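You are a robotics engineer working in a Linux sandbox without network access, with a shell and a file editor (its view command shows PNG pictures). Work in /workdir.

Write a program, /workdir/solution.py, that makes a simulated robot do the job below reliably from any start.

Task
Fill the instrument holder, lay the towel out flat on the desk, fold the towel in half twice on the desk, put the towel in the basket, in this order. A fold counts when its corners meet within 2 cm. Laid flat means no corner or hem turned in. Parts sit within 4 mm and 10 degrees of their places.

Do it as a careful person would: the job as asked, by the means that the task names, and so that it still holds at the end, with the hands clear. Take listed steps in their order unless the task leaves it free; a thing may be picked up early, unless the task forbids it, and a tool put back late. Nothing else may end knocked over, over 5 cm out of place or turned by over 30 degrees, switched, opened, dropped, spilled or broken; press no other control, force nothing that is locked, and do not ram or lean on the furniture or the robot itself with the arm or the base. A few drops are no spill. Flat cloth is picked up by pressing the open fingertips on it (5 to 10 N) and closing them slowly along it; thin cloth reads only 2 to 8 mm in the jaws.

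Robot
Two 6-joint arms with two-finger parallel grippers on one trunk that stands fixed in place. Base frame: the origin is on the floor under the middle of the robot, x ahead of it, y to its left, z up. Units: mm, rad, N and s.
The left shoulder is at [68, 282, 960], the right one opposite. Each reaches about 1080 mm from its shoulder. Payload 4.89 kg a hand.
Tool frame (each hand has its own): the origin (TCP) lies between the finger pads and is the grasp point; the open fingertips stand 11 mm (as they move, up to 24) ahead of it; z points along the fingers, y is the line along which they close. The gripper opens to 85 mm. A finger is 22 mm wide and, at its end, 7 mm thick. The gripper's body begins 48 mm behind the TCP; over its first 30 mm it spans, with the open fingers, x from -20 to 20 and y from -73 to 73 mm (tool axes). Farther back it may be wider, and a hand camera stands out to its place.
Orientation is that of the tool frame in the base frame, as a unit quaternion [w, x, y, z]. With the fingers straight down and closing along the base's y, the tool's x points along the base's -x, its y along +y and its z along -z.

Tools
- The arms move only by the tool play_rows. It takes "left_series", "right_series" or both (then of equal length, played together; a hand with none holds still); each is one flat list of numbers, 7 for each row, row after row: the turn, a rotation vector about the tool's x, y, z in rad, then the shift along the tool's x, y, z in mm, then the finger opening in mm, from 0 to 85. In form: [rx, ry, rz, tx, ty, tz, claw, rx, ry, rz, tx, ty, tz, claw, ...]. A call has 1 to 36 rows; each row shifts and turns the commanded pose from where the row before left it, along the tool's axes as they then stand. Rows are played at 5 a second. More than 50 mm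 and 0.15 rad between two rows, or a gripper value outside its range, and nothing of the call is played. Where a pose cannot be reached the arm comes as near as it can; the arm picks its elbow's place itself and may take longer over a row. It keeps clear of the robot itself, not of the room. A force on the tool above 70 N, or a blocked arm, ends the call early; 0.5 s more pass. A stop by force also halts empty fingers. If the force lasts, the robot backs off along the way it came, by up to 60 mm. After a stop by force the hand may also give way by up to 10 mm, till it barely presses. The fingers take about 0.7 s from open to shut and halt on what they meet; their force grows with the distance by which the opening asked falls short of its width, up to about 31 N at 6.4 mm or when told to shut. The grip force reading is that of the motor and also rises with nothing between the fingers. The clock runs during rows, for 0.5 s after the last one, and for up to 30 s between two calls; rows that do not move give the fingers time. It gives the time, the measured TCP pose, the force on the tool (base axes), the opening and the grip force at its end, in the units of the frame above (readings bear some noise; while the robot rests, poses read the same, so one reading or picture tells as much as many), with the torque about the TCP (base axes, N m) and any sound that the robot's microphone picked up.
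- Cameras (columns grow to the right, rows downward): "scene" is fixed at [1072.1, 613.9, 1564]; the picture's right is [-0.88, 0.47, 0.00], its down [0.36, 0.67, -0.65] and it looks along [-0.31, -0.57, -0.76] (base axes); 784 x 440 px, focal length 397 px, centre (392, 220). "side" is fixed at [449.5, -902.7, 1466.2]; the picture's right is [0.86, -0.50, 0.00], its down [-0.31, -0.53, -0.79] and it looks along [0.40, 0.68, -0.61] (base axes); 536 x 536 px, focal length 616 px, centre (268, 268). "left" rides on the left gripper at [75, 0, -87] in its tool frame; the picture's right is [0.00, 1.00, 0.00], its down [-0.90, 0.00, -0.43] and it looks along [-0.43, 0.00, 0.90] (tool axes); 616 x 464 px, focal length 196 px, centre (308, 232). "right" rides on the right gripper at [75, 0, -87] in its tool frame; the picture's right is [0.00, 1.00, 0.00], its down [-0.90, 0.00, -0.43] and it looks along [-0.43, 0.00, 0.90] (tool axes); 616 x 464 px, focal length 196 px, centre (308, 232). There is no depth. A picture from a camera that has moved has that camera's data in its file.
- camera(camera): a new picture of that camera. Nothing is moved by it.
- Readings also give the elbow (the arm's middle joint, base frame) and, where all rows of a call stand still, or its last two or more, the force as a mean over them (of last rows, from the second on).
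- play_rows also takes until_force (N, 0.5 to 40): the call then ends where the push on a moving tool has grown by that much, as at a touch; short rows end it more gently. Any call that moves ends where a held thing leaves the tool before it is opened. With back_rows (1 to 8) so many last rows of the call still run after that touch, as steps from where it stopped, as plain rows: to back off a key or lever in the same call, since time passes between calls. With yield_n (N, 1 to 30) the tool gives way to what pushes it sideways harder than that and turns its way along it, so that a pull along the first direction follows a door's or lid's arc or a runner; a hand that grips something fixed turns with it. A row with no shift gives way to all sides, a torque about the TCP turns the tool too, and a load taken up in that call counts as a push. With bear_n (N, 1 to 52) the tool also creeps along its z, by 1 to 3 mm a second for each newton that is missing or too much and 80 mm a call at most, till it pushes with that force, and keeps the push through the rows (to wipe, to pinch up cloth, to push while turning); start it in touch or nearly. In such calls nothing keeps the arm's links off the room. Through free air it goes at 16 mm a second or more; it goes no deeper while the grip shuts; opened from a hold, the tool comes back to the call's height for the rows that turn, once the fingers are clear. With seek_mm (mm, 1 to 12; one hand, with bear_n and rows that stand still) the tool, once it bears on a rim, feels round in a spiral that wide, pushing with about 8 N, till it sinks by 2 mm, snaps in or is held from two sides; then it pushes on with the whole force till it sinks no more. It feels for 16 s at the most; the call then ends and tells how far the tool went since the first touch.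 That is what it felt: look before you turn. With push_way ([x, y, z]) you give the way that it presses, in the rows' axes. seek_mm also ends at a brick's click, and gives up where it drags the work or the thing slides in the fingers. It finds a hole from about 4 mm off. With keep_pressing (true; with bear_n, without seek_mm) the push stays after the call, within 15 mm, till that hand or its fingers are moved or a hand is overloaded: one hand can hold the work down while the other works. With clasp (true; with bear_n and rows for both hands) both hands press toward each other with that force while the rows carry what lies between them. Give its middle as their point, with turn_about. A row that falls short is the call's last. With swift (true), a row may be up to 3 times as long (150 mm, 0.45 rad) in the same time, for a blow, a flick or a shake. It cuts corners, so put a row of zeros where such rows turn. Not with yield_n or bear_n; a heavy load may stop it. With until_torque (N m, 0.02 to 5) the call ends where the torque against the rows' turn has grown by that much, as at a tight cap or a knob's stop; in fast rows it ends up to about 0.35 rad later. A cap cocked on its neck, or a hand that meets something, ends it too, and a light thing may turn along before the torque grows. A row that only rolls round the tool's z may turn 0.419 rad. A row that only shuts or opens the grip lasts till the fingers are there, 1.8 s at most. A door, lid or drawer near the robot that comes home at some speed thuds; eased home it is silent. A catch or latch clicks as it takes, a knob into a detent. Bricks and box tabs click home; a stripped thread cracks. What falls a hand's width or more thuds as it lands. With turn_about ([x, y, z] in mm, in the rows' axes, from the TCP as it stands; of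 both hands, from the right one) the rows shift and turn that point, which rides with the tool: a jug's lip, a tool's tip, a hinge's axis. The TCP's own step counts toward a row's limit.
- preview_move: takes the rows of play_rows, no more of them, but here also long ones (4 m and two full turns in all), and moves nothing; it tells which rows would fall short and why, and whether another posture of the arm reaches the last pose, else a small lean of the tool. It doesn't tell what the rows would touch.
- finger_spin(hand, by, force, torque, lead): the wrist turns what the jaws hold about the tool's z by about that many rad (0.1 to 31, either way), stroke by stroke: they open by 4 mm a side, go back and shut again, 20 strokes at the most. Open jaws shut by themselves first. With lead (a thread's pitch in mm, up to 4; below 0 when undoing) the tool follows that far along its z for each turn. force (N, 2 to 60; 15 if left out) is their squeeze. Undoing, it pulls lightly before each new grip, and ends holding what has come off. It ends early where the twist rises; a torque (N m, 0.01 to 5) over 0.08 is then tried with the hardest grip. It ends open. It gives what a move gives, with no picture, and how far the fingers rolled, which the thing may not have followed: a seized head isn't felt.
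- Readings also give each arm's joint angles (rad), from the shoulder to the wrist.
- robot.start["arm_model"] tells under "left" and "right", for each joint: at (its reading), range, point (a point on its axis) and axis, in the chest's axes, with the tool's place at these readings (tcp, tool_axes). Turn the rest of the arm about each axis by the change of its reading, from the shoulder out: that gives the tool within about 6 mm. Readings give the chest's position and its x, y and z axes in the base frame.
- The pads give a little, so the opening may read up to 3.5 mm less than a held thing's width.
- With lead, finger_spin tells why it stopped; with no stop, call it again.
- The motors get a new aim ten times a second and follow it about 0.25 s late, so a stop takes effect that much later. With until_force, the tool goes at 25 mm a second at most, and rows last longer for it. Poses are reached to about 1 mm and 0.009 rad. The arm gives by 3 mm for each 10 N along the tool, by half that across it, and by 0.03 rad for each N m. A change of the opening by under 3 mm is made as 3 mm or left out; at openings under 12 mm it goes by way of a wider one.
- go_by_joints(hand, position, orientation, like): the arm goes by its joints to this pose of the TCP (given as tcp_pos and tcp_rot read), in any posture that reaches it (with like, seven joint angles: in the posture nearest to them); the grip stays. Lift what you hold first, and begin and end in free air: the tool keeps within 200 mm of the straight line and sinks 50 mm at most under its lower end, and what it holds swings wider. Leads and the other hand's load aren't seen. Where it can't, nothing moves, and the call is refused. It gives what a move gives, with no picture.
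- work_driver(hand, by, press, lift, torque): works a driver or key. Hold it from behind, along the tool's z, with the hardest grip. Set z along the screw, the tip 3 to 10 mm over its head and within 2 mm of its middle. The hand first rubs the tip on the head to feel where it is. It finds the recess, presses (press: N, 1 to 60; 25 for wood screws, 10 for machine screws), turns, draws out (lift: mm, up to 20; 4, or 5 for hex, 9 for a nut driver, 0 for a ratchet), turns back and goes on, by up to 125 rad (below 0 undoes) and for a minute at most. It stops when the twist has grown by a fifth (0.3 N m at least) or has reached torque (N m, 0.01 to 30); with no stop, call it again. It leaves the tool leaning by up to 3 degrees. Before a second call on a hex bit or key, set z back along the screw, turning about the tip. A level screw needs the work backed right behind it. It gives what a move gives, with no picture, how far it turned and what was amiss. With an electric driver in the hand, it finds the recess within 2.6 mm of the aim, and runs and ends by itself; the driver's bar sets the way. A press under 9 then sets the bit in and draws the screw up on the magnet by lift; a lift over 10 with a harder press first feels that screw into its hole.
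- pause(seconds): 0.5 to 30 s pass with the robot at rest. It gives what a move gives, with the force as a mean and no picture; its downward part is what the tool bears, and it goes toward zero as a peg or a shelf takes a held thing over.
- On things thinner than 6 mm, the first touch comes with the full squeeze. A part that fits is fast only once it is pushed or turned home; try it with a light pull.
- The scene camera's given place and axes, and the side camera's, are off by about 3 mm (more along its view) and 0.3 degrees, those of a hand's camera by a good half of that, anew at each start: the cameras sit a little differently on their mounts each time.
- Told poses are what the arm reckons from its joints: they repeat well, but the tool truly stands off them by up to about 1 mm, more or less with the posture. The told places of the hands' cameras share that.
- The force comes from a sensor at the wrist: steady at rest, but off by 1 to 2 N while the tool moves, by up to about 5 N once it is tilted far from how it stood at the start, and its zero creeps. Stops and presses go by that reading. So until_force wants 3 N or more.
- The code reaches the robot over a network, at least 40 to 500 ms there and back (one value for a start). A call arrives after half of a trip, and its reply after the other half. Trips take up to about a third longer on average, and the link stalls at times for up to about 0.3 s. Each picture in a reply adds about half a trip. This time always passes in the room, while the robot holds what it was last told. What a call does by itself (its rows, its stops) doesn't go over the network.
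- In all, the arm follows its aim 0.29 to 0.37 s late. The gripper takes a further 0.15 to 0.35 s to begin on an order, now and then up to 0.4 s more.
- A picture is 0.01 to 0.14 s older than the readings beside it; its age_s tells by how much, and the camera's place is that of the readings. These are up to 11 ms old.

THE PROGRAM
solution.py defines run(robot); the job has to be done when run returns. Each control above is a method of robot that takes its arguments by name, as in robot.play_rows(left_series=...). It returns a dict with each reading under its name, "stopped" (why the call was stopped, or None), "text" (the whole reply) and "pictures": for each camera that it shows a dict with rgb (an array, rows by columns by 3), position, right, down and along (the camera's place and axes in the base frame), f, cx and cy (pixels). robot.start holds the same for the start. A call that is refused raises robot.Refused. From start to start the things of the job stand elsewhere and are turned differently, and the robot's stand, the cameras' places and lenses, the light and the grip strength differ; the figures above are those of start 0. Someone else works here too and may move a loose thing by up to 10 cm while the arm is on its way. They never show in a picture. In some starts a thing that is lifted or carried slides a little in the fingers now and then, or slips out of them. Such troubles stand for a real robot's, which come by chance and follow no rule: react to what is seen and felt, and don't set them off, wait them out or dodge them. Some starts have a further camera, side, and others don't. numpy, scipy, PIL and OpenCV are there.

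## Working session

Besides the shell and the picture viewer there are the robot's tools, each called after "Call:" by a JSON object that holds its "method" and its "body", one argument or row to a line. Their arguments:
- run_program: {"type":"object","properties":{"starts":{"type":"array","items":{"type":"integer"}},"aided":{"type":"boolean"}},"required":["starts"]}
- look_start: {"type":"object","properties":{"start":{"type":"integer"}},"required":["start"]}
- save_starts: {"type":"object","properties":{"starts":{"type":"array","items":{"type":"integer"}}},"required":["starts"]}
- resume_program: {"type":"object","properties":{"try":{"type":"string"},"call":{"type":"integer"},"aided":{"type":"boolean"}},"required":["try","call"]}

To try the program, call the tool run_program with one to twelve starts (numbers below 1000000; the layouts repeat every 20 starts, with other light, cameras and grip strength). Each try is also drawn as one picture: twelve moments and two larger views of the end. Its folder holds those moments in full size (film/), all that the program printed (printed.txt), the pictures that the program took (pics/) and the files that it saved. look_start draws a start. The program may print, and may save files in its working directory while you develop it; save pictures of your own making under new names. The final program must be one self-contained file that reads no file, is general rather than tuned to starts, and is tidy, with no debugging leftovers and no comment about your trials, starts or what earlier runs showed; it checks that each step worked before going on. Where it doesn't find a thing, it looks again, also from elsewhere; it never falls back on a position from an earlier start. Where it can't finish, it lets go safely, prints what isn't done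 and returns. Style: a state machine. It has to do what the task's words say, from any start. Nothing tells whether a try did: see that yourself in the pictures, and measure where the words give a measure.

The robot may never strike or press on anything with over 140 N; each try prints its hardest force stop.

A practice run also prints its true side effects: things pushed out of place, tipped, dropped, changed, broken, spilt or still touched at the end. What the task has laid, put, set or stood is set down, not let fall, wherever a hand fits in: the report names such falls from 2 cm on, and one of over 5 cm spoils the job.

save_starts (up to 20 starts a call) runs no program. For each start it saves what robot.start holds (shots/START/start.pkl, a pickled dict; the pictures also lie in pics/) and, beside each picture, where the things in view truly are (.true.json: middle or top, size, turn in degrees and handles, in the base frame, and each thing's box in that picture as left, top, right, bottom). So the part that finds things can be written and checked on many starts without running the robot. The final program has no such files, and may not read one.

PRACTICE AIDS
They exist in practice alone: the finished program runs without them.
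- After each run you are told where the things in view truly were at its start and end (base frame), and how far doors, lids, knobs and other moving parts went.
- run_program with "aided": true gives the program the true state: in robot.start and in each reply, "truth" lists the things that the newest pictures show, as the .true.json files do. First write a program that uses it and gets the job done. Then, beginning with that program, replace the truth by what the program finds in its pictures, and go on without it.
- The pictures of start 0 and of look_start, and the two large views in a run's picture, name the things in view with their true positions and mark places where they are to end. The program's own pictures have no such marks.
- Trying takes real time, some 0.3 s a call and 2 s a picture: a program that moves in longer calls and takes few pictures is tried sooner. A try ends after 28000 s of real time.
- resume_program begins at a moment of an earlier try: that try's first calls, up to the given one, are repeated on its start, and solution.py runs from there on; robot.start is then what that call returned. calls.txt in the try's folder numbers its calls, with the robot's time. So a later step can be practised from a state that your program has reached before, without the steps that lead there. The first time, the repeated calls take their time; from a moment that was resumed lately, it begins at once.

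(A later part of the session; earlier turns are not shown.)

```bash
cd /workdir; cat src/50_holder.py
```

```text
# ------------------------------------------------------------------- filling the holder

class Grasp:
    """The hand's pose in the part's frame, and the part's turns at which it is taken and seated.

    Without a turn for the seat, the grasp only serves to bring the part to a handier place.
    """

    def __init__(self, hold, width, opening, taken=np.eye(4), seated=None):
        self.hold, self.width, self.opening, self.taken, self.seated = hold, width, opening, taken, seated


class HolderWork:
    """The states in which the left hand sets the instruments into the holder."""
    # Offsets along the tool's x and y at which a pocket is tried, from the middle outwards.
    search = [(0, 0), (0, 0), (1.8, 0), (-1.8, 0), (0, 1.6), (0, -1.6), (3.4, 0), (-3.4, 0), (0, 0)]
    depth = Holder.foam - Holder.floor

    def __init__(self, rig, desk):
        self.rig, self.desk, self.arm = rig, desk, rig.arms["left"]
        self.number = self.kind = self.grasp = None
        self.gripped = self.held = None  # the part's pose in the tool frame when it was taken, and now
        self.slip = np.zeros(3)          # how it has slid since: down, sideways and round
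        self.rest = None                 # a pose in which it would rest on the desk
        self.felt = set()                # numbers of the parts that were felt to stand on their pocket's floor

    def within_reach(self, place, hold):
        """The hand's pose for a part at this place; at the limit of reach the part tilts a little."""
        return self.arm.leaned(place @ hold, 5, pivot=place[:3, 3] + 8 * UP, most=0.2)

    def ease(self, place, hold, hand, space):
        """A score for holding a part so: it wants reach and room, and little turn of the wrist."""
        goal = place @ hold
        spare, roll, lowest = self.arm.posture(goal)
        if spare < -40 or goal[2, 2] > -0.45 or not self.arm.reaches(self.within_reach(place, hold), 4):
            return -1e3
        points = apply(goal, hand)
        return (space.room(points, 12) - 0.5 * abs(roll) - 10 * abs(goal[2, 1]) + 0.3 * min(spare - 12, 0)
                + min(points[:, 2].min() - self.desk.z, 0) + 0.1 * min(lowest - self.desk.z - 170, 0))

    def fetches(self, part, space):
        """Scores and grasps, across it or end to end, for a toppled part that cannot be set up at once."""
        kind = part.kind
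        ways = [(kind.tip_level + 6, kind.grips[0][2]), (kind.shape.height / 2, kind.shape.height)] * 2
        for quarter, (level, width) in enumerate(ways):
            if part.place[2, 2] < 0.7 and width < OPEN - 10:
                spot, opening = apply(part.place, level * UP), min(OPEN, width + 20)
                above = pose(spot, pointing(heading(part.place[:, 2]) + quarter * np.pi / 2))
                hold = inverse(part.place) @ self.arm.leaned(above @ pose((6 - fingertip(width)) * UP), pivot=spot)
                yield self.ease(part.place, hold, hand_points(opening), space) - 22, Grasp(hold, width, opening)

    def plan(self, part):
        """The grasp with the most room both at the part and at its pocket."""
        desk, kind = self.desk, part.kind
        ends = ((part.place, Space(desk.things(but=[part.place]))),
                (Holder.seat(desk.holder, self.number), Space(desk.things(but=[part.place, desk.holder]))))
        best = max([(-100, None), *self.fetches(part, ends[0][1])], key=lambda option: option[0])
        for lean in sorted(np.arange(-0.9, 0.91, 0.15), key=abs):
            if best[0] > 11 - 8 * abs(lean):
                break
            for (yaw, along, width), gap in itertools.product(kind.grips, (24, 12)):
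                level = kind.tip_level + 6 * np.cos(lean) + 11 * abs(np.sin(lean))
                hold = pose((along, 0, level), pointing(yaw, lean)) @ pose((0, 0, 6 - fingertip(width)))
                scores = np.array([[self.ease(place @ spin, hold, hand, space) for spin in kind.turns]
                                   for (place, space), more in zip(ends, (gap, 10))
                                   for hand in [hand_points(min(OPEN, width + more))]])
                score = scores.max(1).min() - 8 * abs(lean) + 0.25 * (gap - 24) - 0.3 * along
                if score > best[0]:
                    best = score, Grasp(hold, width, min(OPEN, width + gap),
                                        *(kind.turns[index] for index in scores.argmax(1)))
        if best[1] is None:
            raise Setback("the %s is out of reach" % kind.name)
        LOG("plan", kind.name, best[0], "lean", np.degrees(np.arccos(-0.999999 * best[1].hold[2, 2])), best[1].width, best[1].opening)  #DBG
        return best[1]

    def refit(self, part):
        """Update the part's pose from a new picture; returns the hand's pose for taking it."""
        place, agreement = fit_pose([self.rig.look("left")], part.kind.shape, part.place,
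                                    np.multiply(part.freedom, (1, 1, 0.2, 0.1, 0.1, 0.6)))
        LOG("refit", part.kind.name, (place - part.place)[:2, 3], agreement, "err", ERR(part.kind, place))  #DBG
        if agreement < 0.5:
            raise Setback("the %s is not where it was" % part.kind.name)
        part.place = place
        goal = place @ self.grasp.taken @ self.grasp.hold
        lowest = apply(goal, hand_points(self.grasp.width))[:, 2].min()
        return shifted(goal, UP * max(self.desk.z + 2 - lowest, 0))

    def pick(self, _):
        """State: take the next part in the order of the card."""
        rig, desk = self.rig, self.desk
        wanted = [(number, part) for number, kind in enumerate(Holder.kinds) if number not in desk.filled
                  for part in desk.loose if part.kind is kind]
        if not wanted:
            return "check holder"
        # A part that lies on the holder goes first, as it may cover a pocket.
        self.number, part = min(wanted, key=lambda pair: (
            not pair[1].freedom[2], pair[0], dist(pair[1].middle, desk.holder[:3, 3])))
        self.kind, self.held = part.kind, None
        self.grasp = grasp = self.plan(part)
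        rig.claw["left"] = grasp.opening
        goal = part.place @ grasp.taken @ grasp.hold
        rig.travel({"left": at_height(goal, desk.z + 145)}, desk.z + 145)
        goal = self.refit(part)
        if rig.go("left", at_height(goal, desk.z + 135), goal, until_force=8, still=1):
            raise Setback("the fingers met something on the way to the %s" % part.kind.name)
        rig.go("left", self.refit(part))
        rig.jaws(["left"], grasp.width - 4, rows=2)
        rig.jaws(["left"], 0.0)
        if not -5 < rig.width("left") - grasp.width < 4:
            raise Setback("the jaws did not close on the %s" % part.kind.name)
        seen, planned = inverse(rig.tool("left")) @ part.place @ grasp.taken, inverse(grasp.hold)
        self.gripped = pose((seen[0, 3], planned[1, 3], seen[2, 3]), planned)  # the jaws centre and square it
        self.held, self.slip = self.gripped, np.zeros(3)
        desk.loose.remove(part)
        if grasp.seated is None:  # it is most easily set up when it lies across the arm's reach
            rests = [pose(part.place[:3, 3], upright((0, 0), 0, yaw - heading(part.place[:, 2])) @ part.place)
                     for yaw in (1.7, -2.3)]
            self.rest = min(rests, key=lambda rest: abs(self.arm.posture(rest @ grasp.hold)[1]))
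            return "put part aside"
        self.rest = at_height(desk.holder, desk.z) @ grasp.seated
        return "place part"

    def over_pocket(self, height):
        """The hand's pose with the held part's foot so high over the floor of its pocket."""
        seat, hold = Holder.seat(self.desk.holder, self.number) @ self.grasp.seated, inverse(self.held)
        return self.within_reach(seat, hold) @ self.held @ pose(height * UP) @ hold

    def carry(self, goal):
        """Take the held part to the goal slowly and low, round the other things where it can."""
        rig, desk = self.rig, self.desk
        load = np.vstack([hand_points(self.grasp.width), apply(self.held, self.kind.shape.points[::3])])
        space = Space(desk.things() + desk.heap)
        start, middle = rig.route("left", goal, 0)[:2]
        best = (np.inf, None)
        for aside in [(0, 0), *circle(60, 8), *circle(130, 8)]:
            via = shifted(middle, at(aside, 0.0))
            if np.any(aside) and (via[0, 3] < desk.edge + 50 or not self.arm.reaches(via)):
                continue
            way = [blend(a, b, share) for a, b in ((start, via), (via, goal))
                   for share in np.linspace(0, 1, 4 + int(dist(a[:3, 3], b[:3, 3]) / 24))[:-1]] + [goal]
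            points = [apply(station, load) for station in way]
            heights = [station[2, 3] + max(space.lift(cloud, 10, 17), desk.z + 25 - cloud[:, 2].min())
                       for station, cloud in zip(way, points)]
            heights = ndimage.maximum_filter1d(heights, 3)
            cost = sum(heights - goal[2, 3] + 20)
            if cost < best[0]:
                best = cost, [at_height(station, z) for station, z in zip(way, heights)]
        rig.go("left", shifted(start, 8 * UP), *best[1], goal, step=26, still=1)

    def aim(self):
        """Look at the holder and at the held part, which may have slid; tells if the holder has moved."""
        view, before = self.rig.look("left"), self.desk.holder
        pads, down = pose(UP * (fingertip(self.grasp.width) - 8)), -view.tool[2, :3]
        in_camera = inverse(view.camera) @ view.tool

        def slid(numbers):
            return pads @ nudge([*(numbers[0] * down + (numbers[1], 0, 0)), 0, numbers[2], 0]) @ inverse(pads)

        def fit(guess):
            found, agreement = align(
                [view], self.kind.shape, lambda three, _: in_camera @ slid(three + guess) @ self.gripped,
                (1.5, 0.25, 0.01), reaches=(10, 8, 6, 4, 3, 2, 2))
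            return agreement - abs(guess - self.slip) @ (0.012, 0.03, 0), tuple(found + guess)

        agreement, numbers = fit(self.slip)
        if agreement < 0.66:  # the rim of a round pocket would pass for a round part that slid sideways
            sideways = (0, 4, -4) if len(self.kind.turns) < ROUND else (0,)
            agreement, numbers = max(map(fit, itertools.product(range(0, 25, 5), sideways, (0,))))
        LOG("in hand", self.kind.name, np.multiply(numbers, (1, 1, 57.3)), agreement, "foot", (slid(numbers) @ self.gripped - self.held)[:3, 3], "err", ERR(self.kind, view.tool @ self.held), ERR(self.kind, view.tool @ slid(numbers) @ self.gripped))  #DBG
        if agreement > 0.45:
            self.slip = np.maximum(numbers, (-1, -5, -1))
            self.held = slid(self.slip) @ self.gripped
        view.free *= 1 - view.shadow(apply(view.tool @ self.held, self.kind.shape.corners), grow=3)
        self.desk.find_holder([view])
        return dist(before[:3, 3], self.desk.holder[:3, 3]) > 5

    def place(self, _):
        """State: carry the part over its pocket, lower it by feel and let go once it sits."""
        rig = self.rig
        for _ in range(3):
            self.carry(self.over_pocket(self.depth + 14))
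            if not self.aim():
                break
        rim = self.depth  # a part that has slid down in the fingers meets rim and floor sooner
        for offset in self.search:
            aside = at(self.over_pocket(0)[:2, :2] @ offset, 0.0)
            rig.go("left", shifted(self.over_pocket(self.depth + 4), aside), step=8, until_force=5, still=1)
            rig.go("left", shifted(self.over_pocket(-2), aside), step=2, until_force=4)
            above = rig.where("left")[2] - self.over_pocket(0)[2, 3]
            LOG("insert", self.kind.name, offset, above, rig.force("left"))  #DBG
            if rig.width("left") < self.grasp.width - 7:
                raise Setback("the %s slipped out of the fingers" % self.kind.name)
            if above < max(9.5, rim - 8):
                break
            rim = max(rim, above)
            rig.go("left", self.over_pocket(self.depth + 12), step=8, still=1)
            self.aim()
        else:
            raise Setback("the %s does not go into its pocket" % self.kind.name)
        rig.jaws(["left"], min(OPEN, self.grasp.width + 10), still=2)
        rig.go("left", shifted(rig.tool("left"), 35 * UP), step=15)
        if above < 2.5 and self.slip[0] < 3:
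            self.felt.add(self.number)
        if not self.is_home(self.number):
            raise Setback("the %s rests on the rim of its pocket" % self.kind.name)
        self.desk.filled.add(self.number)
        return "pick part"

    def is_home(self, number):
        """Unless it is known, touch the part's top to tell; a part that stands proud is eased in."""
        if number in self.felt:
            return True
        rig, space, hand = self.rig, Space(self.desk.things()), hand_points(0)
        top = apply(Holder.seat(self.desk.holder, number), UP * Holder.kinds[number].shape.height)
        options = [self.arm.leaned(pose(top + fingertip(0) * UP, pointing(yaw)), 8, pivot=top)
                   for yaw in np.arange(-2.4, 1.7, 0.4)]
        goal = max(options, key=lambda option: space.room(apply(option, hand[hand[:, 2] < 0]), 15)
                   - np.linalg.norm(rotvec(inverse(option) @ rig.tool("left"))))
        goal = shifted(goal, (top[2] - apply(goal, hand)[:, 2].min()) * UP)
        rig.claw["left"] = 0.0
        rig.travel({"left": shifted(goal, 18 * UP)}, self.desk.z + 140)
        touched = rig.go("left", shifted(goal, -6 * UP), step=3, until_force=4)
        LOG("proud", number, rig.where("left")[2] - goal[2, 3], "room", space.room(apply(goal, hand[hand[:, 2] < 0])))  #DBG
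        if rig.where("left")[2] - goal[2, 3] > 3.5:
            rig.go("left", *(shifted(rig.tool("left"), at(aside, 0.0)) for aside in [*circle(4, 12), (0, 0)]),
                   still=5, bear_n=5)
            LOG("proud after easing", number, rig.where("left")[2] - goal[2, 3])  #DBG
        if touched and abs(rig.where("left")[2] - goal[2, 3]) <= 3.5:
            self.felt.add(number)
        rig.go("left", shifted(goal, 35 * UP), step=15)
        return number in self.felt

    def put_aside(self, _):
        """State: take a held part to a free spot of the desk, where it can be grasped afresh."""
        if self.rig.holds("left") and self.held is not None:
            spot = at(self.desk.free_spot(self.rig.where("left")), self.rest[2, 3] + 25)
            self.carry(pose(spot, self.rest) @ inverse(self.held))
        return "set part down"

    def let_go(self, _):
        """State: set down what the hand holds, and lift the hand clear."""
        rig = self.rig
        if rig.claw["left"] == 0:  # a part that got away may have knocked the others
            self.felt.clear()
        if rig.holds("left"):
            rig.go("left", at_height(rig.tool("left"), self.desk.z + 15), step=5, until_force=5)
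        rig.jaws(["left"], min(OPEN, rig.width("left") + 14), still=2)
        rig.go("left", at_height(rig.tool("left"), max(rig.where("left")[2], self.desk.z + 160)))
        return "check holder"

    def check(self, attempt):
        """State: see which pockets hold their part, and where the other parts are."""
        desk = self.desk
        views = desk.sweep(attempt)
        desk.find_holder(views)
        near = desk.circle_holder((1.3, -1.3))
        desk.find_holder(near)
        desk.filled = {number for number in range(len(Holder.kinds))
                       if seated(views[1:2] + near, desk.holder, number)}
        desk.find_parts(views + near, strays=True)
        if len(desk.filled) == len(Holder.kinds):
            desk.filled = set(filter(self.is_home, desk.filled))
            desk.find_parts(views + near, strays=True)
        missing = [kind.name for number, kind in enumerate(Holder.kinds) if number not in desk.filled]
        if missing and not desk.loose:
            raise Setback("not found: " + ", ".join(missing))
        return "pick part" if missing else "review"
```

```bash
cd /workdir; cat src/60_towel.py
```

```text
# --------------------------------------------------------------------- handling the towel

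class TowelHands:
    """What the hands can do with cloth: look at it, pinch, hang, stretch, slide and clamp it."""
    overhangs = {1: 13.0, 2: 19.0, 4: 20.0}  # of a hem of so many layers that is to be clamped
    inset = 22.0                             # of the clamping fingers from the hem's ends

    def __init__(self, rig, desk):
        self.rig, self.desk = rig, desk
        self.bounds = self.lane = None  # y of the sides and middle of the strip between basket and holder
        self.yaw = {}  # at which each hand's corner opens towards the other hand
        self.layers = 1

    def tip(self, hand, xy, height, yaw=None, lean=0.0, lean_to=0.0):
        """The pose with the shut fingertips at this place; by default the camera is on the outside."""
        point = at(xy, self.desk.z + height)
        way = pointing(-SIDE[hand] * np.pi / 2 if yaw is None else yaw, lean, lean_to)
        return self.rig.arms[hand].leaned(pose(point, way) @ pose(-fingertip(0) * UP), 8, pivot=point)

    def bearing(self, hand, xy, height, turned=0.0, lean=0.0):
        """The like pose for a hand that holds a corner."""
        return self.tip(hand, xy, height, self.yaw[hand] + turned, lean)

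    def pair(self, xy, gap, height, turned=(0.0, 0.0), lean=0.0, skew=0.0):
        """Such poses for both hands, side by side, with the middle between them at xy."""
        return {hand: self.bearing(hand, xy + side * gap / 2 * across(towards(skew)), height, own + skew, lean)
                for (hand, side), own in zip(SIDE.items(), turned)}

    def fingers(self, hand):
        return apply(self.rig.tool(hand), fingertip(0) * UP)

    def gap(self):
        return np.linalg.norm(self.fingers("left") - self.fingers("right"))

    def farthest(self, y, lean, yaw=None):
        """The x up to which the left hand has room on the desk and need not lean more than this."""
        for x in np.arange(self.desk.edge + 150, 1100, 5):
            goal = self.tip("left", (x + 5, y), 10, yaw)
            if goal[2, 2] > -np.cos(lean) or self.rig.room("left", [goal]) < -3:
                break
        return x

    def aside(self, hand, by=340):
        y = np.clip(self.lane + by * SIDE[hand], -500, 400)
        return self.tip(hand, (self.desk.edge + 90, y), 240)

    def outline(self, hand):
        other = self.rig.tool(OTHER[hand])
        fingers = [apply(other, piece) for piece in gripper_pieces(5) if other[2, 3] < self.desk.z + 250]
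        return Cloth(self.rig.look(hand), self.desk.z + 1 + 3 * self.layers, self.desk.things() + fingers)

    def overview(self, x=None):
        """The towel's whole outline from above; looks from elsewhere if part of it is out of view."""
        middle, cloth = np.array([x or self.desk.edge + 140 + 85 / self.layers, self.lane]), None
        self.rig.claw["right"] = OPEN
        for height, elsewhere in ((255, -300), (300, 150), (360, 0)):
            above = self.tip("right", middle + (0, 30), height)
            self.rig.travel({"left": self.aside("left"), "right": above}, self.desk.z + 150)
            try:
                cloth = self.outline("right")
            except Setback:
                middle[1] = self.lane + elsewhere
                continue
            if cloth.sure.mean() > 0.9:
                break
            middle = np.clip(cloth.middle, (700, -450), (850, 50))
        if cloth is None:
            raise Setback("the towel is not on the desk")
        return cloth

    def corners_at(self, hand, xy):
        """The towel's corners as this hand sees them from close above a place."""
        self.rig.claw[hand] = OPEN
        self.rig.travel({hand: self.tip(hand, xy, 195)}, self.desk.z + 150)
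        return self.outline(hand).corners()

    def pinch_poses(self, hand, corners):
        """Poses for pinching across these corners where the open fingers have room on the desk."""
        rig = self.rig
        rig.claw[hand] = 54.0
        for corner, flip in itertools.product(corners, (0.0, np.pi)):
            yaw = wrap(heading(corner.inward) + flip)
            goal = self.tip(hand, corner.place + 17 * corner.inward, 0, yaw)
            on_desk = apply(goal, [(0, -28, 20), (0, 28, 20)])[:, 0].min() > self.desk.edge - 4
            handy = rig.arms[hand].reaches(goal, 4) and goal[2, 2] < -0.85 and -2.7 < SIDE[hand] * yaw < 0.9
            if on_desk and handy and rig.room(hand, [goal]) > 3:
                LOG("corner", hand, corner.place, corner.merit, np.degrees(heading(corner.inward)), flip)  #DBG
                yield corner, goal, flip - SIDE[hand] * np.pi / 2

    def pinch(self, hand, corners):
        """Press the open fingertips on the first corner that they can take, and shut them along it."""
        rig = self.rig
        corner, goal, self.yaw[hand] = next(self.pinch_poses(hand, corners), (None, None, 0.0))
        if corner is None:
            raise Setback("the %s hand cannot get at the towel" % hand)
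        for deeper in (0.0, 12.0):  # the very tip hangs best, but cloth bunches more surely farther in
            spot = shifted(goal, at(deeper * corner.inward, 0.0))
            rig.claw[hand] = 54 + deeper
            rig.travel({hand: shifted(spot, 45 * UP)}, self.desk.z + 150)
            rig.go(hand, shifted(spot, -20 * UP), step=5, until_force=4)
            rig.jaws([hand], 0.0, rows=5, still=2, bear_n=6)
            LOG("pinched", hand, rig.width(hand), rig.where(hand))  #DBG
            if rig.holds(hand):
                return
        raise Setback("the %s hand pinched no cloth" % hand)

    def keeps(self, *hands):
        for hand in hands:
            if not self.rig.holds(hand):
                raise Setback("the towel slipped out of the %s hand" % hand)

    def hang(self, hand, y):
        """Free the other hand, and lift the towel until it hangs over the desk from this one."""
        rig, free, x = self.rig, OTHER[hand], self.desk.edge + 110
        if rig.holds(free):
            left, right = (max(self.fingers(one)[1], self.bounds[0] + 20) for one in SIDE)
            rig.travel(self.pair((x - 40, (left + right) / 2), max(0.8 * (left - right), 230), 25),
                       self.desk.z + 120)
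            self.keeps(hand)
            self.release([free], 40, (0, 0, 70))
        rig.travel({free: self.aside(free, 520)}, self.desk.z + 150)
        start, middle = rig.tool(hand), self.lane + 60 * SIDE[hand]
        rig.go(hand, shifted(start, at(0.3 * ((x + 60, self.lane) - start[:2, 3]), 150)))
        rig.travel({hand: self.bearing(hand, (x + 50, middle), 330)}, 0, still=0)
        rig.go(hand, self.bearing(hand, (x, middle), 560), self.bearing(hand, (x, y), 560), step=30, still=4)
        self.keeps(hand)

    def hoist(self, xy, gap, height, turned=(0.0, 0.0)):
        """Lift the towel with both hands until it hangs slack between them."""
        rig, hung = self.rig, self.pair(xy, min(self.gap() - 30, gap), height, turned)
        rig.move({hand: at_height(blend(rig.tool(hand), hung[hand], 0.1), self.desk.z + 220)
                  for hand in SIDE}, step=30)
        self.keeps(*SIDE)
        rig.travel(hung, self.desk.z + height, still=4)

    def stretch(self, most):
        """Part the hands until the cloth between them is taut; returns their gap."""
        rig, way = self.rig, np.array([0, most - self.gap(), 0]) / 2
        rig.move({hand: shifted(rig.tool(hand), side * way) for hand, side in SIDE.items()},
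                 step=3, until_force=4)
        LOG("spread", self.gap(), rig.force("left"), rig.force("right"), rig.width("left"), rig.width("right"))  #DBG
        self.keeps(*SIDE)
        return self.gap()

    def slide(self, spots, shift, angle):
        """Press on the towel at a left and a right spot, shift it, and turn it about their middle."""
        rig, middle = self.rig, np.mean(spots, 0)
        lean = 0.2 * ramp(dist(*spots), 220, 160)  # keeps the wrists apart

        def stance(moved, turned, height):
            ways = [turn(UP * turned)[:2, :2] @ (spot - middle) for spot in spots]
            return {hand: self.tip(hand, middle + moved * shift + way, height,
                                   -side * np.pi / 2 + turned - angle / 2, lean, heading(-way))
                    for (hand, side), way in zip(SIDE.items(), ways)}

        low = 4 + 3.5 * self.layers
        rig.claw.update(left=6.0, right=6.0)
        rig.travel(stance(0, 0, 70), self.desk.z + 150, still=0)
        rig.move(stance(0, 0, low), step=20)
        rig.jaws(SIDE, 6.0, rows=3, bear_n=6)
        sunk = {hand: rig.where(hand) - goal[:3, 3] for hand, goal in stance(0, 0, low).items()}
        shares = np.linspace(0, 1, 7) if abs(angle) > 0.5 else [1]
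        rig.move(*({hand: shifted(goal, sunk[hand]) for hand, goal in stance(1, share * angle, low).items()}
                   for share in shares), step=10, still=1, bear_n=6)
        rig.move({hand: shifted(rig.tool(hand), 40 * UP) for hand in SIDE}, step=20)

    def clamp(self, places):
        """Take the hem that overhangs the desk's edge between the pads, each hand at its y."""
        rig = self.rig
        goals = {hand: self.tip(hand, (self.desk.edge - 1, y), 2.5 + 1.5 * self.layers, lean=1.05)
                 for hand, y in places.items()}
        self.yaw = {hand: -side * np.pi / 2 for hand, side in SIDE.items()}
        rig.claw.update(dict.fromkeys(places, 52.0 + 5 * self.layers))
        rig.travel({hand: shifted(goal, (-45, 0, 70)) for hand, goal in goals.items()}, 0, still=0)
        rig.move({hand: shifted(goal, (-35, 0, 0)) for hand, goal in goals.items()}, goals, step=25, still=1)
        rig.jaws(places, 0.0, rows=2, still=1)
        LOG("clamped", self.layers, [rig.width(hand) for hand in places])  #DBG
        if not all(1.8 < rig.width(hand) / self.layers < 4 for hand in places):
            raise Setback("the hem does not lie flat in the jaws")

    def pat(self, hand, xy, level):
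        """Press lightly on the stacked corners, which lie on this level, so that they stay together."""
        rig, goal = self.rig, self.tip(hand, xy, level + 18)
        rig.claw[hand] = 12.0
        rig.travel({hand: shifted(goal, 30 * UP)}, 0)
        rig.go(hand, goal, step=10)
        rig.jaws([hand], 12.0, rows=3, bear_n=4)
        LOG("patted", rig.where(hand)[2] - goal[2, 3] + 18, rig.force(hand))  #DBG
        rig.go(hand, shifted(goal, 60 * UP), step=20)

    def release(self, hands, opening, away):
        """Open a little, so that the cloth tips the way the hands leave; then open wide."""
        rig = self.rig
        rig.jaws(hands, opening, still=1)
        rig.play({hand: [(shifted(rig.tool(hand), np.multiply(away, share)), min(opening + more, OPEN))
                         for share, more in ((0.2, 0), (0.35, 12), (0.45, 24), (0.55, 36), (0.75, 36), (1, 36))]
                  for hand in hands})
```

```bash
cd /workdir; cat src/65_towel_states.py src/90_main.py
```

```text
class TowelWork(TowelHands):
    """The states that spread the towel, fold it and put it in the basket."""

    def __init__(self, rig, desk):
        super().__init__(rig, desk)
        self.holding = "right"  # the hand that keeps its corner while the other takes a new one
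        self.setbacks = 0       # since the towel was last picked up
        self.folded = self.stowed = False

    def size(self):
        """Length along x and width along y at which the towel is taken next."""
        return {1: (Cloth.length, Cloth.width), 2: (Cloth.width, Cloth.length / 2),
                4: (Cloth.length / 2, Cloth.width / 2)}[self.layers]

    def find_basket(self, attempt):
        """State: find the basket, and with it the free strip of the desk."""
        rig, desk, views = self.rig, self.desk, []
        height, yaw = ((270, 0.0), (300, 0.3), (340, -0.4))[attempt % 3]
        rig.claw["right"] = OPEN
        for y in (-480, -330):
            rig.travel({"right": pose((830, y, desk.z + height), pointing(yaw))}, 0)
            views.append(rig.look("right"))
        desk.find_basket(views)
        self.bounds = (footprint(desk.basket, box_outline(*Basket.size))[:, 1].max(),
                       footprint(desk.holder, box_outline(*Holder.size))[:, 1].min())
        self.lane, rig.space = min(np.mean(self.bounds), -90), Space(desk.things())
        # Overhangs are judged by the right camera, so it has to see the desk's edge where the left one does.
        rig.travel({"right": self.tip("right", (desk.edge + 150 + 60 * yaw, self.lane - 100), height - 30)}, 0)
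        view = rig.look("right")
        LOG("right camera off", spot_edge([view], desk.z) - desk.edge)  #DBG
        rig.mount["right"] = inverse(view.told) @ shifted(view.camera, (desk.edge - spot_edge([view], desk.z), 0, 0))
        return "take corner"

    def take_corner(self, attempt):
        """State: the right hand pinches a likely corner, another at each attempt, or else the middle."""
        self.holding, self.setbacks = "right", 0
        cloth = self.overview()
        corners = cloth.corners() if self.layers == 1 else []  # folded, it opens only if taken by its top layer
        corners.sort(key=lambda corner: -corner.merit - dist(corner.place, cloth.middle) / 70)
        first, middle = attempt % 3, Corner(cloth.middle, [towards(2.0), towards(3.0)], 0)
        self.pinch("right", corners[first:] + corners[:first] + [middle])
        return "take tail"

    def take_tail(self, _):
        """State: one hand hangs the towel up and trails it; the other pinches the end, a true corner."""
        self.layers, holding, free = 1, self.holding, OTHER[self.holding]
        side, x = SIDE[holding], self.desk.edge + 110
        self.hang(holding, -170 * side)
        # Held near its middle, the towel hangs short and has to be trailed once more, lower.
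        for way in ([(240, 160), (280, 210)], [(200, 420), (-60, 420), (-60, 300), (170, 60), (260, 60)]):
            self.rig.go(holding, *(self.bearing(holding, (x, y * side), height) for y, height in way), step=25)
            corners = sorted(self.corners_at(free, (x, -20 * side)), key=lambda corner: side * corner.place[1])
            LOG("tail", [c.place.round().tolist() for c in corners])  #DBG
            if corners and side * corners[0].place[1] < 130:
                break
            self.rig.travel({free: self.aside(free, 520)}, 0)
        self.pinch(free, corners[:2])
        return "lay diagonal"

    def change_hands(self, attempt):
        """State: the right hand takes the tail, so that the left one can give up its poor hold."""
        self.holding = "left"
        self.take_tail(attempt)
        self.holding = "right"
        return "take tail"

    def lay_diagonal(self, _):
        """State: drawn onto the desk by a diagonal, the towel shows its other two corners."""
        rig, edge = self.rig, self.desk.edge
        left = np.array([edge + 165, self.bounds[0] + 480])
        self.hoist((edge - 105, left[1] - 230), 460, 400)
        gap, fuller = self.stretch(538), max(SIDE, key=rig.width)
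        if gap < 500 or rig.width(fuller) > 7:  # no clean pair of opposite corners
            self.holding = OTHER[fuller if rig.width(fuller) > 7 else self.holding]
            return "take tail"
        rig.move(self.pair((edge - 105, left[1] - 230), gap, 70), still=3)
        right = left + gap * towards(-1.12)
        rig.move({"left": self.bearing("left", (edge - 20, left[1]), 60),
                  "right": self.bearing("right", (edge - 20, left[1]) + gap * towards(-1.4), 60)},
                 {"left": self.bearing("left", left, 85), "right": self.bearing("right", right, 70)}, step=25)
        rig.go("right", self.bearing("right", right + (-10, 25), 16), step=20)
        self.release(["right"], 40, (0, 0, 70))
        return "take neighbour"

    def take_neighbour(self, _):
        """State: the right hand takes the corner that makes a short side with the left hand's."""
        rig, edge, left = self.rig, self.desk.edge, self.fingers("left")
        for _ in range(2):
            corners = self.corners_at("right", (edge + 70, left[1] - 260))
            LOG("neighbour", [(c.place.round().tolist(), round(float(c.merit), 2), round(dist(c.place, left))) for c in corners])  #DBG
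            next_to = [corner for corner in corners if corner.merit > 0.3 and corner.place[0] > edge + 3
                       and 190 < dist(corner.place, left) < 310]
            if next_to:
                self.pinch("right", next_to)
                return "lay flat"
            rig.go("left", shifted(rig.tool("left"), (15, 0, 45)), step=15, still=1)
        return "change hands"

    def lay_flat(self, _, turned=(0.8, -0.8)):
        """State: hang the towel by a short side and draw it over the desk's edge, which combs it out."""
        edge = self.desk.edge
        self.hoist((edge - 105, self.lane), 228, 490, turned)
        gap = self.stretch(Cloth.width)
        end = min(self.farthest(self.lane + gap / 2, 0.5, self.yaw["left"] + turned[0]), edge + Cloth.length - 16)
        self.rig.move(self.pair((edge - 105, self.lane), gap, 70, turned), still=3)
        way = ((edge, 50), (end - 180, 50), (end - 120, 45), (end - 60, 32), (end, 14))
        self.rig.move(*(self.pair((x, self.lane), gap, height, turned) for x, height in way), step=25, still=2)
        self.release(SIDE, 28, (18, 0, 50))
        return "check flat"

    def turn_over(self, attempt):
        """State: clamp the near corners, which lie well, and lay the towel out anew from those."""
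        corners = self.square_up()
        self.clamp({"left": corners[3, 1] - self.inset, "right": corners[0, 1] + self.inset})
        return self.lay_flat(attempt, turned=(0.0, 0.0))

    def check_flat(self, _):
        """State: slide the towel wholly onto the desk and see that it lies as a full rectangle."""
        edge = self.desk.edge
        for _ in range(5):
            cloth = self.overview()
            corners, missing, stray = cloth.quad()
            short = 2 * self.size() - dist(corners, np.roll(corners, -1, 0))
            LOG("flat?", corners.round().tolist(), short, missing, stray, cloth.area / Cloth.length / Cloth.width)  #DBG
            if corners[:, 0].min() > edge - 4 and abs(short).max() < 16 and missing.max() < 8 and stray < 13:
                return "fold"
            if short[3] > 70 or cloth.area < 0.6 * Cloth.length * Cloth.width:
                break
            if corners[:, 0].min() > edge + 1 or short[[0, 2]].max() < 16 and corners[:, 0].min() > edge - 4:
                if abs(short[3]) < 30 and missing[[0, 3]].max() < 14:
                    return "turn over"
                break
            far, along = corners[1:3].mean(0), unit(corners[1:3].sum(0) - corners[[0, 3]].sum(0))
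            shift = np.clip(edge + Cloth.length + 8 - far[0], 10, 70)
            reach = min(self.farthest(y + 110, 0.5) for y in (far[1], -abs(far[1]), self.lane))
            middle = far - along * max(far[0] + shift - reach, 40)
            self.slide([middle + 110 * side * across(along) for side in (1, -1)],
                       np.array([shift, self.lane - middle[1]]), -heading(along))
        raise Setback("the towel does not lie flat")

    def square_up(self):
        """Turn and slide the towel until its near hem overhangs the edge evenly; returns its corners."""
        goal = np.array([self.desk.edge - self.overhangs[self.layers], self.lane])
        for attempt in range(7):
            corners = self.overview(goal[0] + 10).quad()[0]
            middle, sides = corners.mean(0), np.roll(corners, -1, 0) - corners
            LOG("square", corners.round().tolist(), GAPS())  #DBG
            along = max(sides[0] - sides[2], sides[1] - sides[3], key=np.linalg.norm)
            angle, hem = (0.6 - heading(along)) % np.pi - 0.6, corners[[3, 0]]
            if abs(angle) > 0.5:
                shift = self.turning_place(dist(corners, middle).max()) - middle
            elif abs(hem[:, 0] - goal[0]).max() < 3 + attempt / 2 and abs(middle[1] - goal[1]) < 30:
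                return corners
            else:
                angle, middle = wrap(np.pi / 2 - heading(hem[0] - hem[1])), hem.mean(0) + 80 * unit(along)
                shift = goal - middle - turn(UP * angle)[:2, :2] @ (hem.mean(0) - middle)
            way = towards(np.pi / 2 - angle / 2) if abs(angle) > 0.5 else across(unit(along))
            radius = max([r for r in range(60, 130, 5) if outside(middle + r * way, corners) < -22], default=60)
            self.slide([middle + radius * way, middle - radius * way], shift, angle)
        raise Setback("the towel does not slide into place")

    def turning_place(self, radius):
        """The spot nearest the lane's near end where a towel of this radius can turn freely."""
        grid = Grid.around((self.desk.edge + radius - 15, self.lane), 60, 5)
        room = np.min([outside(grid.xy, hull_of(thing)) for thing in self.desk.things()]
                      + [grid.xy[..., 0] - self.desk.edge + 25], 0)
        score = np.minimum(room, radius + 10) - 0.1 * dist(grid.xy, grid.xy.mean((0, 1)))
        return grid.xy.reshape(-1, 2)[score.argmax()]

    def fold(self, _):
        """State: clamp the near corners and lay them on the far ones."""
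        rig, edge, (length, width) = self.rig, self.desk.edge, self.size()
        corners = self.square_up()
        near = {"left": corners[3], "right": corners[0]}
        self.clamp({hand: near[hand][1] - self.inset * side for hand, side in SIDE.items()})
        # A corner lands beyond the fingers by what they took of it.  The second fold draws the outer
        # layer back against the inner one, and both folds allow for that.
        lead = (-3, -6) if self.layers == 1 else (-1, 4)
        bite = {hand: np.subtract((edge - near[hand][0], 0), lead) for hand in SIDE}
        gap, y = self.gap(), corners[[0, 3], 1].mean()

        def stance(xy, height, lean=0.0, skew=0.0):
            return self.pair(xy, gap, height, lean=lean, skew=skew)

        def landing():
            """The middle between the fingertips, and their skew, that bring the corners together."""
            far = {hand: self.outline(hand).tip((1, side)) for hand, side in SIDE.items()}
            LOG("far", far)  #DBG
            if abs(dist(far["left"], far["right"]) - width) > 35:
                raise Setback("the far corners are not in view")
            left, right = (far[hand] - bite[hand] for hand in SIDE)
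            return (left + right) / 2, heading(left - right) - np.pi / 2

        # Drawing back first brings the far hem within the reach of upright fingers.
        far_x = min(self.farthest(y + gap / 2, 0.03) + 10, edge + length - 30)
        back, radius = 1.2 * (edge + length - 18 - far_x), length / 2 - 18
        rig.move(stance((edge - 10, y), 25, 0.9), stance((edge - 0.55 * back, y), max(0.83 * back, 30), 0.6),
                 stance((far_x - length / 2 - 0.3 * radius, y), 0.88 * radius, 0.2),
                 stance((far_x - length / 2 + 0.1 * radius, y), 0.93 * radius), step=25, still=2)
        goal, skew = landing()
        rig.move(*(stance(goal - short * radius * towards(skew), 6 * self.layers + high * radius, 0, skew)
                   for short, high in ((0.62, 0.75), (0.38, 0.52), (0.2, 0.28))), step=20, still=2)
        goal, skew = landing()
        rig.move(stance(goal, 8 + 6 * self.layers, 0, skew), step=12, still=2)
        LOG("release at", goal, skew, bite, rig.where("left"), rig.where("right"))  #DBG
        self.release(SIDE, 10 + 6 * self.layers, (10, 0, 70))
        self.layers *= 2
        if self.layers == 4:
            rig.look("left"); LOG("unpatted", GAPS())  #DBG
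            self.pat("left", goal + (6, gap / 2 + 8), 0)
        return "check fold"

    def is_folded(self, cloth):
        """Corners that miss each other make the outline too large; a hem turned in makes it too small."""
        excess = np.sort(cv2.minAreaRect(np.float32(cloth.outline))[1]) - np.sort(self.size())
        LOG("excess", excess, cloth.area / np.prod(self.size()))  #DBG
        return (excess < (9.5, 16.5)).all() and cloth.area > 0.88 * np.prod(self.size())

    def check_fold(self, _):
        """State: see that the corners meet."""
        cloth = self.overview()
        LOG("folded?", self.layers, cloth.quad()[0].round().tolist(), "GAP", GAPS())  #DBG
        if not self.is_folded(cloth):
            raise Setback("the corners do not meet")
        self.folded = self.layers == 4
        return "put in basket" if self.folded else "fold"

    def put_in_basket(self, _):
        """State: clamp all four corners at once and lay the towel into the basket, its far end first."""
        rig, desk, (length, width) = self.rig, self.desk, self.size()
        inset = 36  # farther from the corners, these droop and land turned under
        y = self.square_up()[3, 1] - inset
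        LOG("before basket GAP", GAPS())  #DBG
        self.clamp({"right": y})
        free, end, side = length - self.overhangs[4], 27 - length / 2, width / 2 - inset

        def over(x, y, height, lean=0.0):
            yaw = heading(desk.basket[:, 0])
            return self.tip("right", apply(desk.basket, (x, y, 0)), Basket.floor + height, yaw + np.pi / 2, lean, yaw)

        rig.go("right", *(self.tip("right", (desk.edge + x, y), height, lean=lean)
                          for x, height, lean in ((5, 35, 0.7), (70, 130, 0.4), (150, free + 90, 0))), step=25)
        rig.go("right", over(0, 0, free + 90), step=25, still=3)
        self.keeps("right")
        desk.find_basket([rig.look("right")])
        rig.space = Space(desk.things())
        rig.go("right", over(end + free - 23, 0.35 * side, free + 90), step=25, still=3)
        rig.go("right", over(end + free - 23, 0.35 * side, free + 10),
               over(end + 0.45 * free, 0.55 * side, 0.65 * free, 0.2),
               over(end + 0.15 * free, 0.75 * side, 0.3 * free, 0.4), over(end, side, 20, 0.45), step=15, still=2)
        rig.look("right"); LOG("held GAP", GAPS())  #DBG
        self.release(["right"], 34, (-22, 0, 70))
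        rig.look("right"); LOG("unpatted", GAPS())  #DBG
        self.pat("right", apply(desk.basket, (end + 5, side + inset - 20, 0)), Basket.floor)
        return "check basket"

    def check_basket(self, _):
        """State: see that the towel lies inside the basket, still folded."""
        rig, desk = self.rig, self.desk
        rig.claw["right"] = OPEN
        rig.travel({"right": self.tip("right", desk.basket[:2, 3] + (0, 60), 220)}, 0)
        view = rig.look("right")
        desk.find_basket([view])
        cloth, rim = Cloth(view, desk.z + 17), footprint(desk.basket, box_outline(*Basket.size))
        LOG("basket?", cloth.quad()[0].round().tolist(), "GAP", GAPS())  #DBG
        if outside(cloth.outline, rim).max() > 0 or not self.is_folded(cloth):
            raise Setback("the towel does not lie folded in the basket")
        self.stowed, rig.space = True, Space([])
        return "check holder"

    def review(self, _):
        """State: the holder is filled; see to the towel or, once that is put away, lift the hands clear."""
        if not self.stowed:
            return "find basket"
        self.rig.travel({hand: self.aside(hand) for hand in SIDE}, self.desk.z + 240)
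        return "done"

    def free_hands(self):
        """Open the empty hands and lift them clear; tells whether one still holds the towel."""
        for hand in SIDE:
            if self.rig.holds(hand):
                self.holding = hand
            else:
                self.release([hand], max(self.rig.width(hand), 30), (0, 0, 60))
        return self.rig.holds(self.holding)

    def let_go(self, _):
        """Set the towel down on the desk if a hand holds it."""
        if self.free_hands():
            hand, edge = self.holding, self.desk.edge
            self.hang(hand, self.lane)
            self.rig.go(hand, self.bearing(hand, (edge + 150, self.lane), 300),
                        self.bearing(hand, (edge + 330, self.lane), 30), step=25)
            self.release([hand], 40, (0, 0, 120))

    def recover(self, attempt):
        """State: go on from a hold that is left, unless that has failed before; else start afresh."""
        self.setbacks, self.folded = self.setbacks + 1, False
        if self.setbacks > 1:
            self.let_go(attempt)
        elif self.free_hands():
            return "take tail"
        return "find basket"
# -------------------------------------------------------------------- the state machine

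class Job:
    """Runs the states in turn; a setback leads to a state that frees the hands and looks again."""

    def __init__(self, robot):
        rig = Rig(robot)
        robot.rig = self.rig = rig  #DBG
        self.troubles = (Setback, robot.Refused)
        self.desk = desk = Desk(rig)
        self.holder = holder = HolderWork(rig, desk)
        self.towel = towel = TowelWork(rig, desk)
        # name: (action, state after a setback, visits allowed)
        self.states = {
            "survey": (desk.survey, "survey", 4),
            "pick part": (holder.pick, "set part down", 24),
            "place part": (holder.place, "put part aside", 16),
            "put part aside": (holder.put_aside, "set part down", 16),
            "set part down": (holder.let_go, "set part down", 16),
            "check holder": (holder.check, "check holder", 12),
            "review": (towel.review, "review", 4),
            "find basket": (towel.find_basket, "find basket", 30),
            "take corner": (towel.take_corner, "recover towel", 20),
            "take tail": (towel.take_tail, "recover towel", 40),
            "lay diagonal": (towel.lay_diagonal, "recover towel", 40),
            "take neighbour": (towel.take_neighbour, "recover towel", 24),
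            "change hands": (towel.change_hands, "recover towel", 24),
            "lay flat": (towel.lay_flat, "recover towel", 14),
            "turn over": (towel.turn_over, "recover towel", 14),
            "check flat": (towel.check_flat, "recover towel", 28),
            "fold": (towel.fold, "recover towel", 12),
            "check fold": (towel.check_fold, "recover towel", 12),
            "put in basket": (towel.put_in_basket, "recover towel", 4),
            "check basket": (towel.check_basket, "recover towel", 4),
            "recover towel": (towel.recover, "recover towel", 40),
        }

    def run(self, state="survey"):
        visits = dict.fromkeys(self.states, 0)
        while state != "done":
            action, retreat, allowed = self.states[state]
            if self.rig.reading['clock'] > LIMIT: return  #DBG
            if visits[state] == allowed:
                return self.give_up(state)
            LOG("STATE", state, visits[state], self.rig.reading["clock"])  #DBG
            visits[state] += 1
            try:
                state = action(visits[state] - 1)
            except self.troubles as trouble:
                print("%s: %s" % (state, trouble))
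                state = retreat
        print("Done: the holder is filled and the folded towel lies in the basket.")

    def give_up(self, state):
        towel = self.towel
        steps = {"fill the holder": len(self.desk.filled) == len(Holder.kinds),
                 "lay the towel flat and fold it twice": towel.folded,
                 "put the towel in the basket": towel.stowed, "check it all once more": False}
        try:
            (self.holder if towel.lane is None or towel.stowed else towel).let_go(0)
        except self.troubles as trouble:
            print("letting go: %s" % trouble)
        print("Gave up at '%s'. Not done: %s." % (state, "; ".join(step for step in steps if not steps[step])))


def run(robot):
    Job(robot).run()
```

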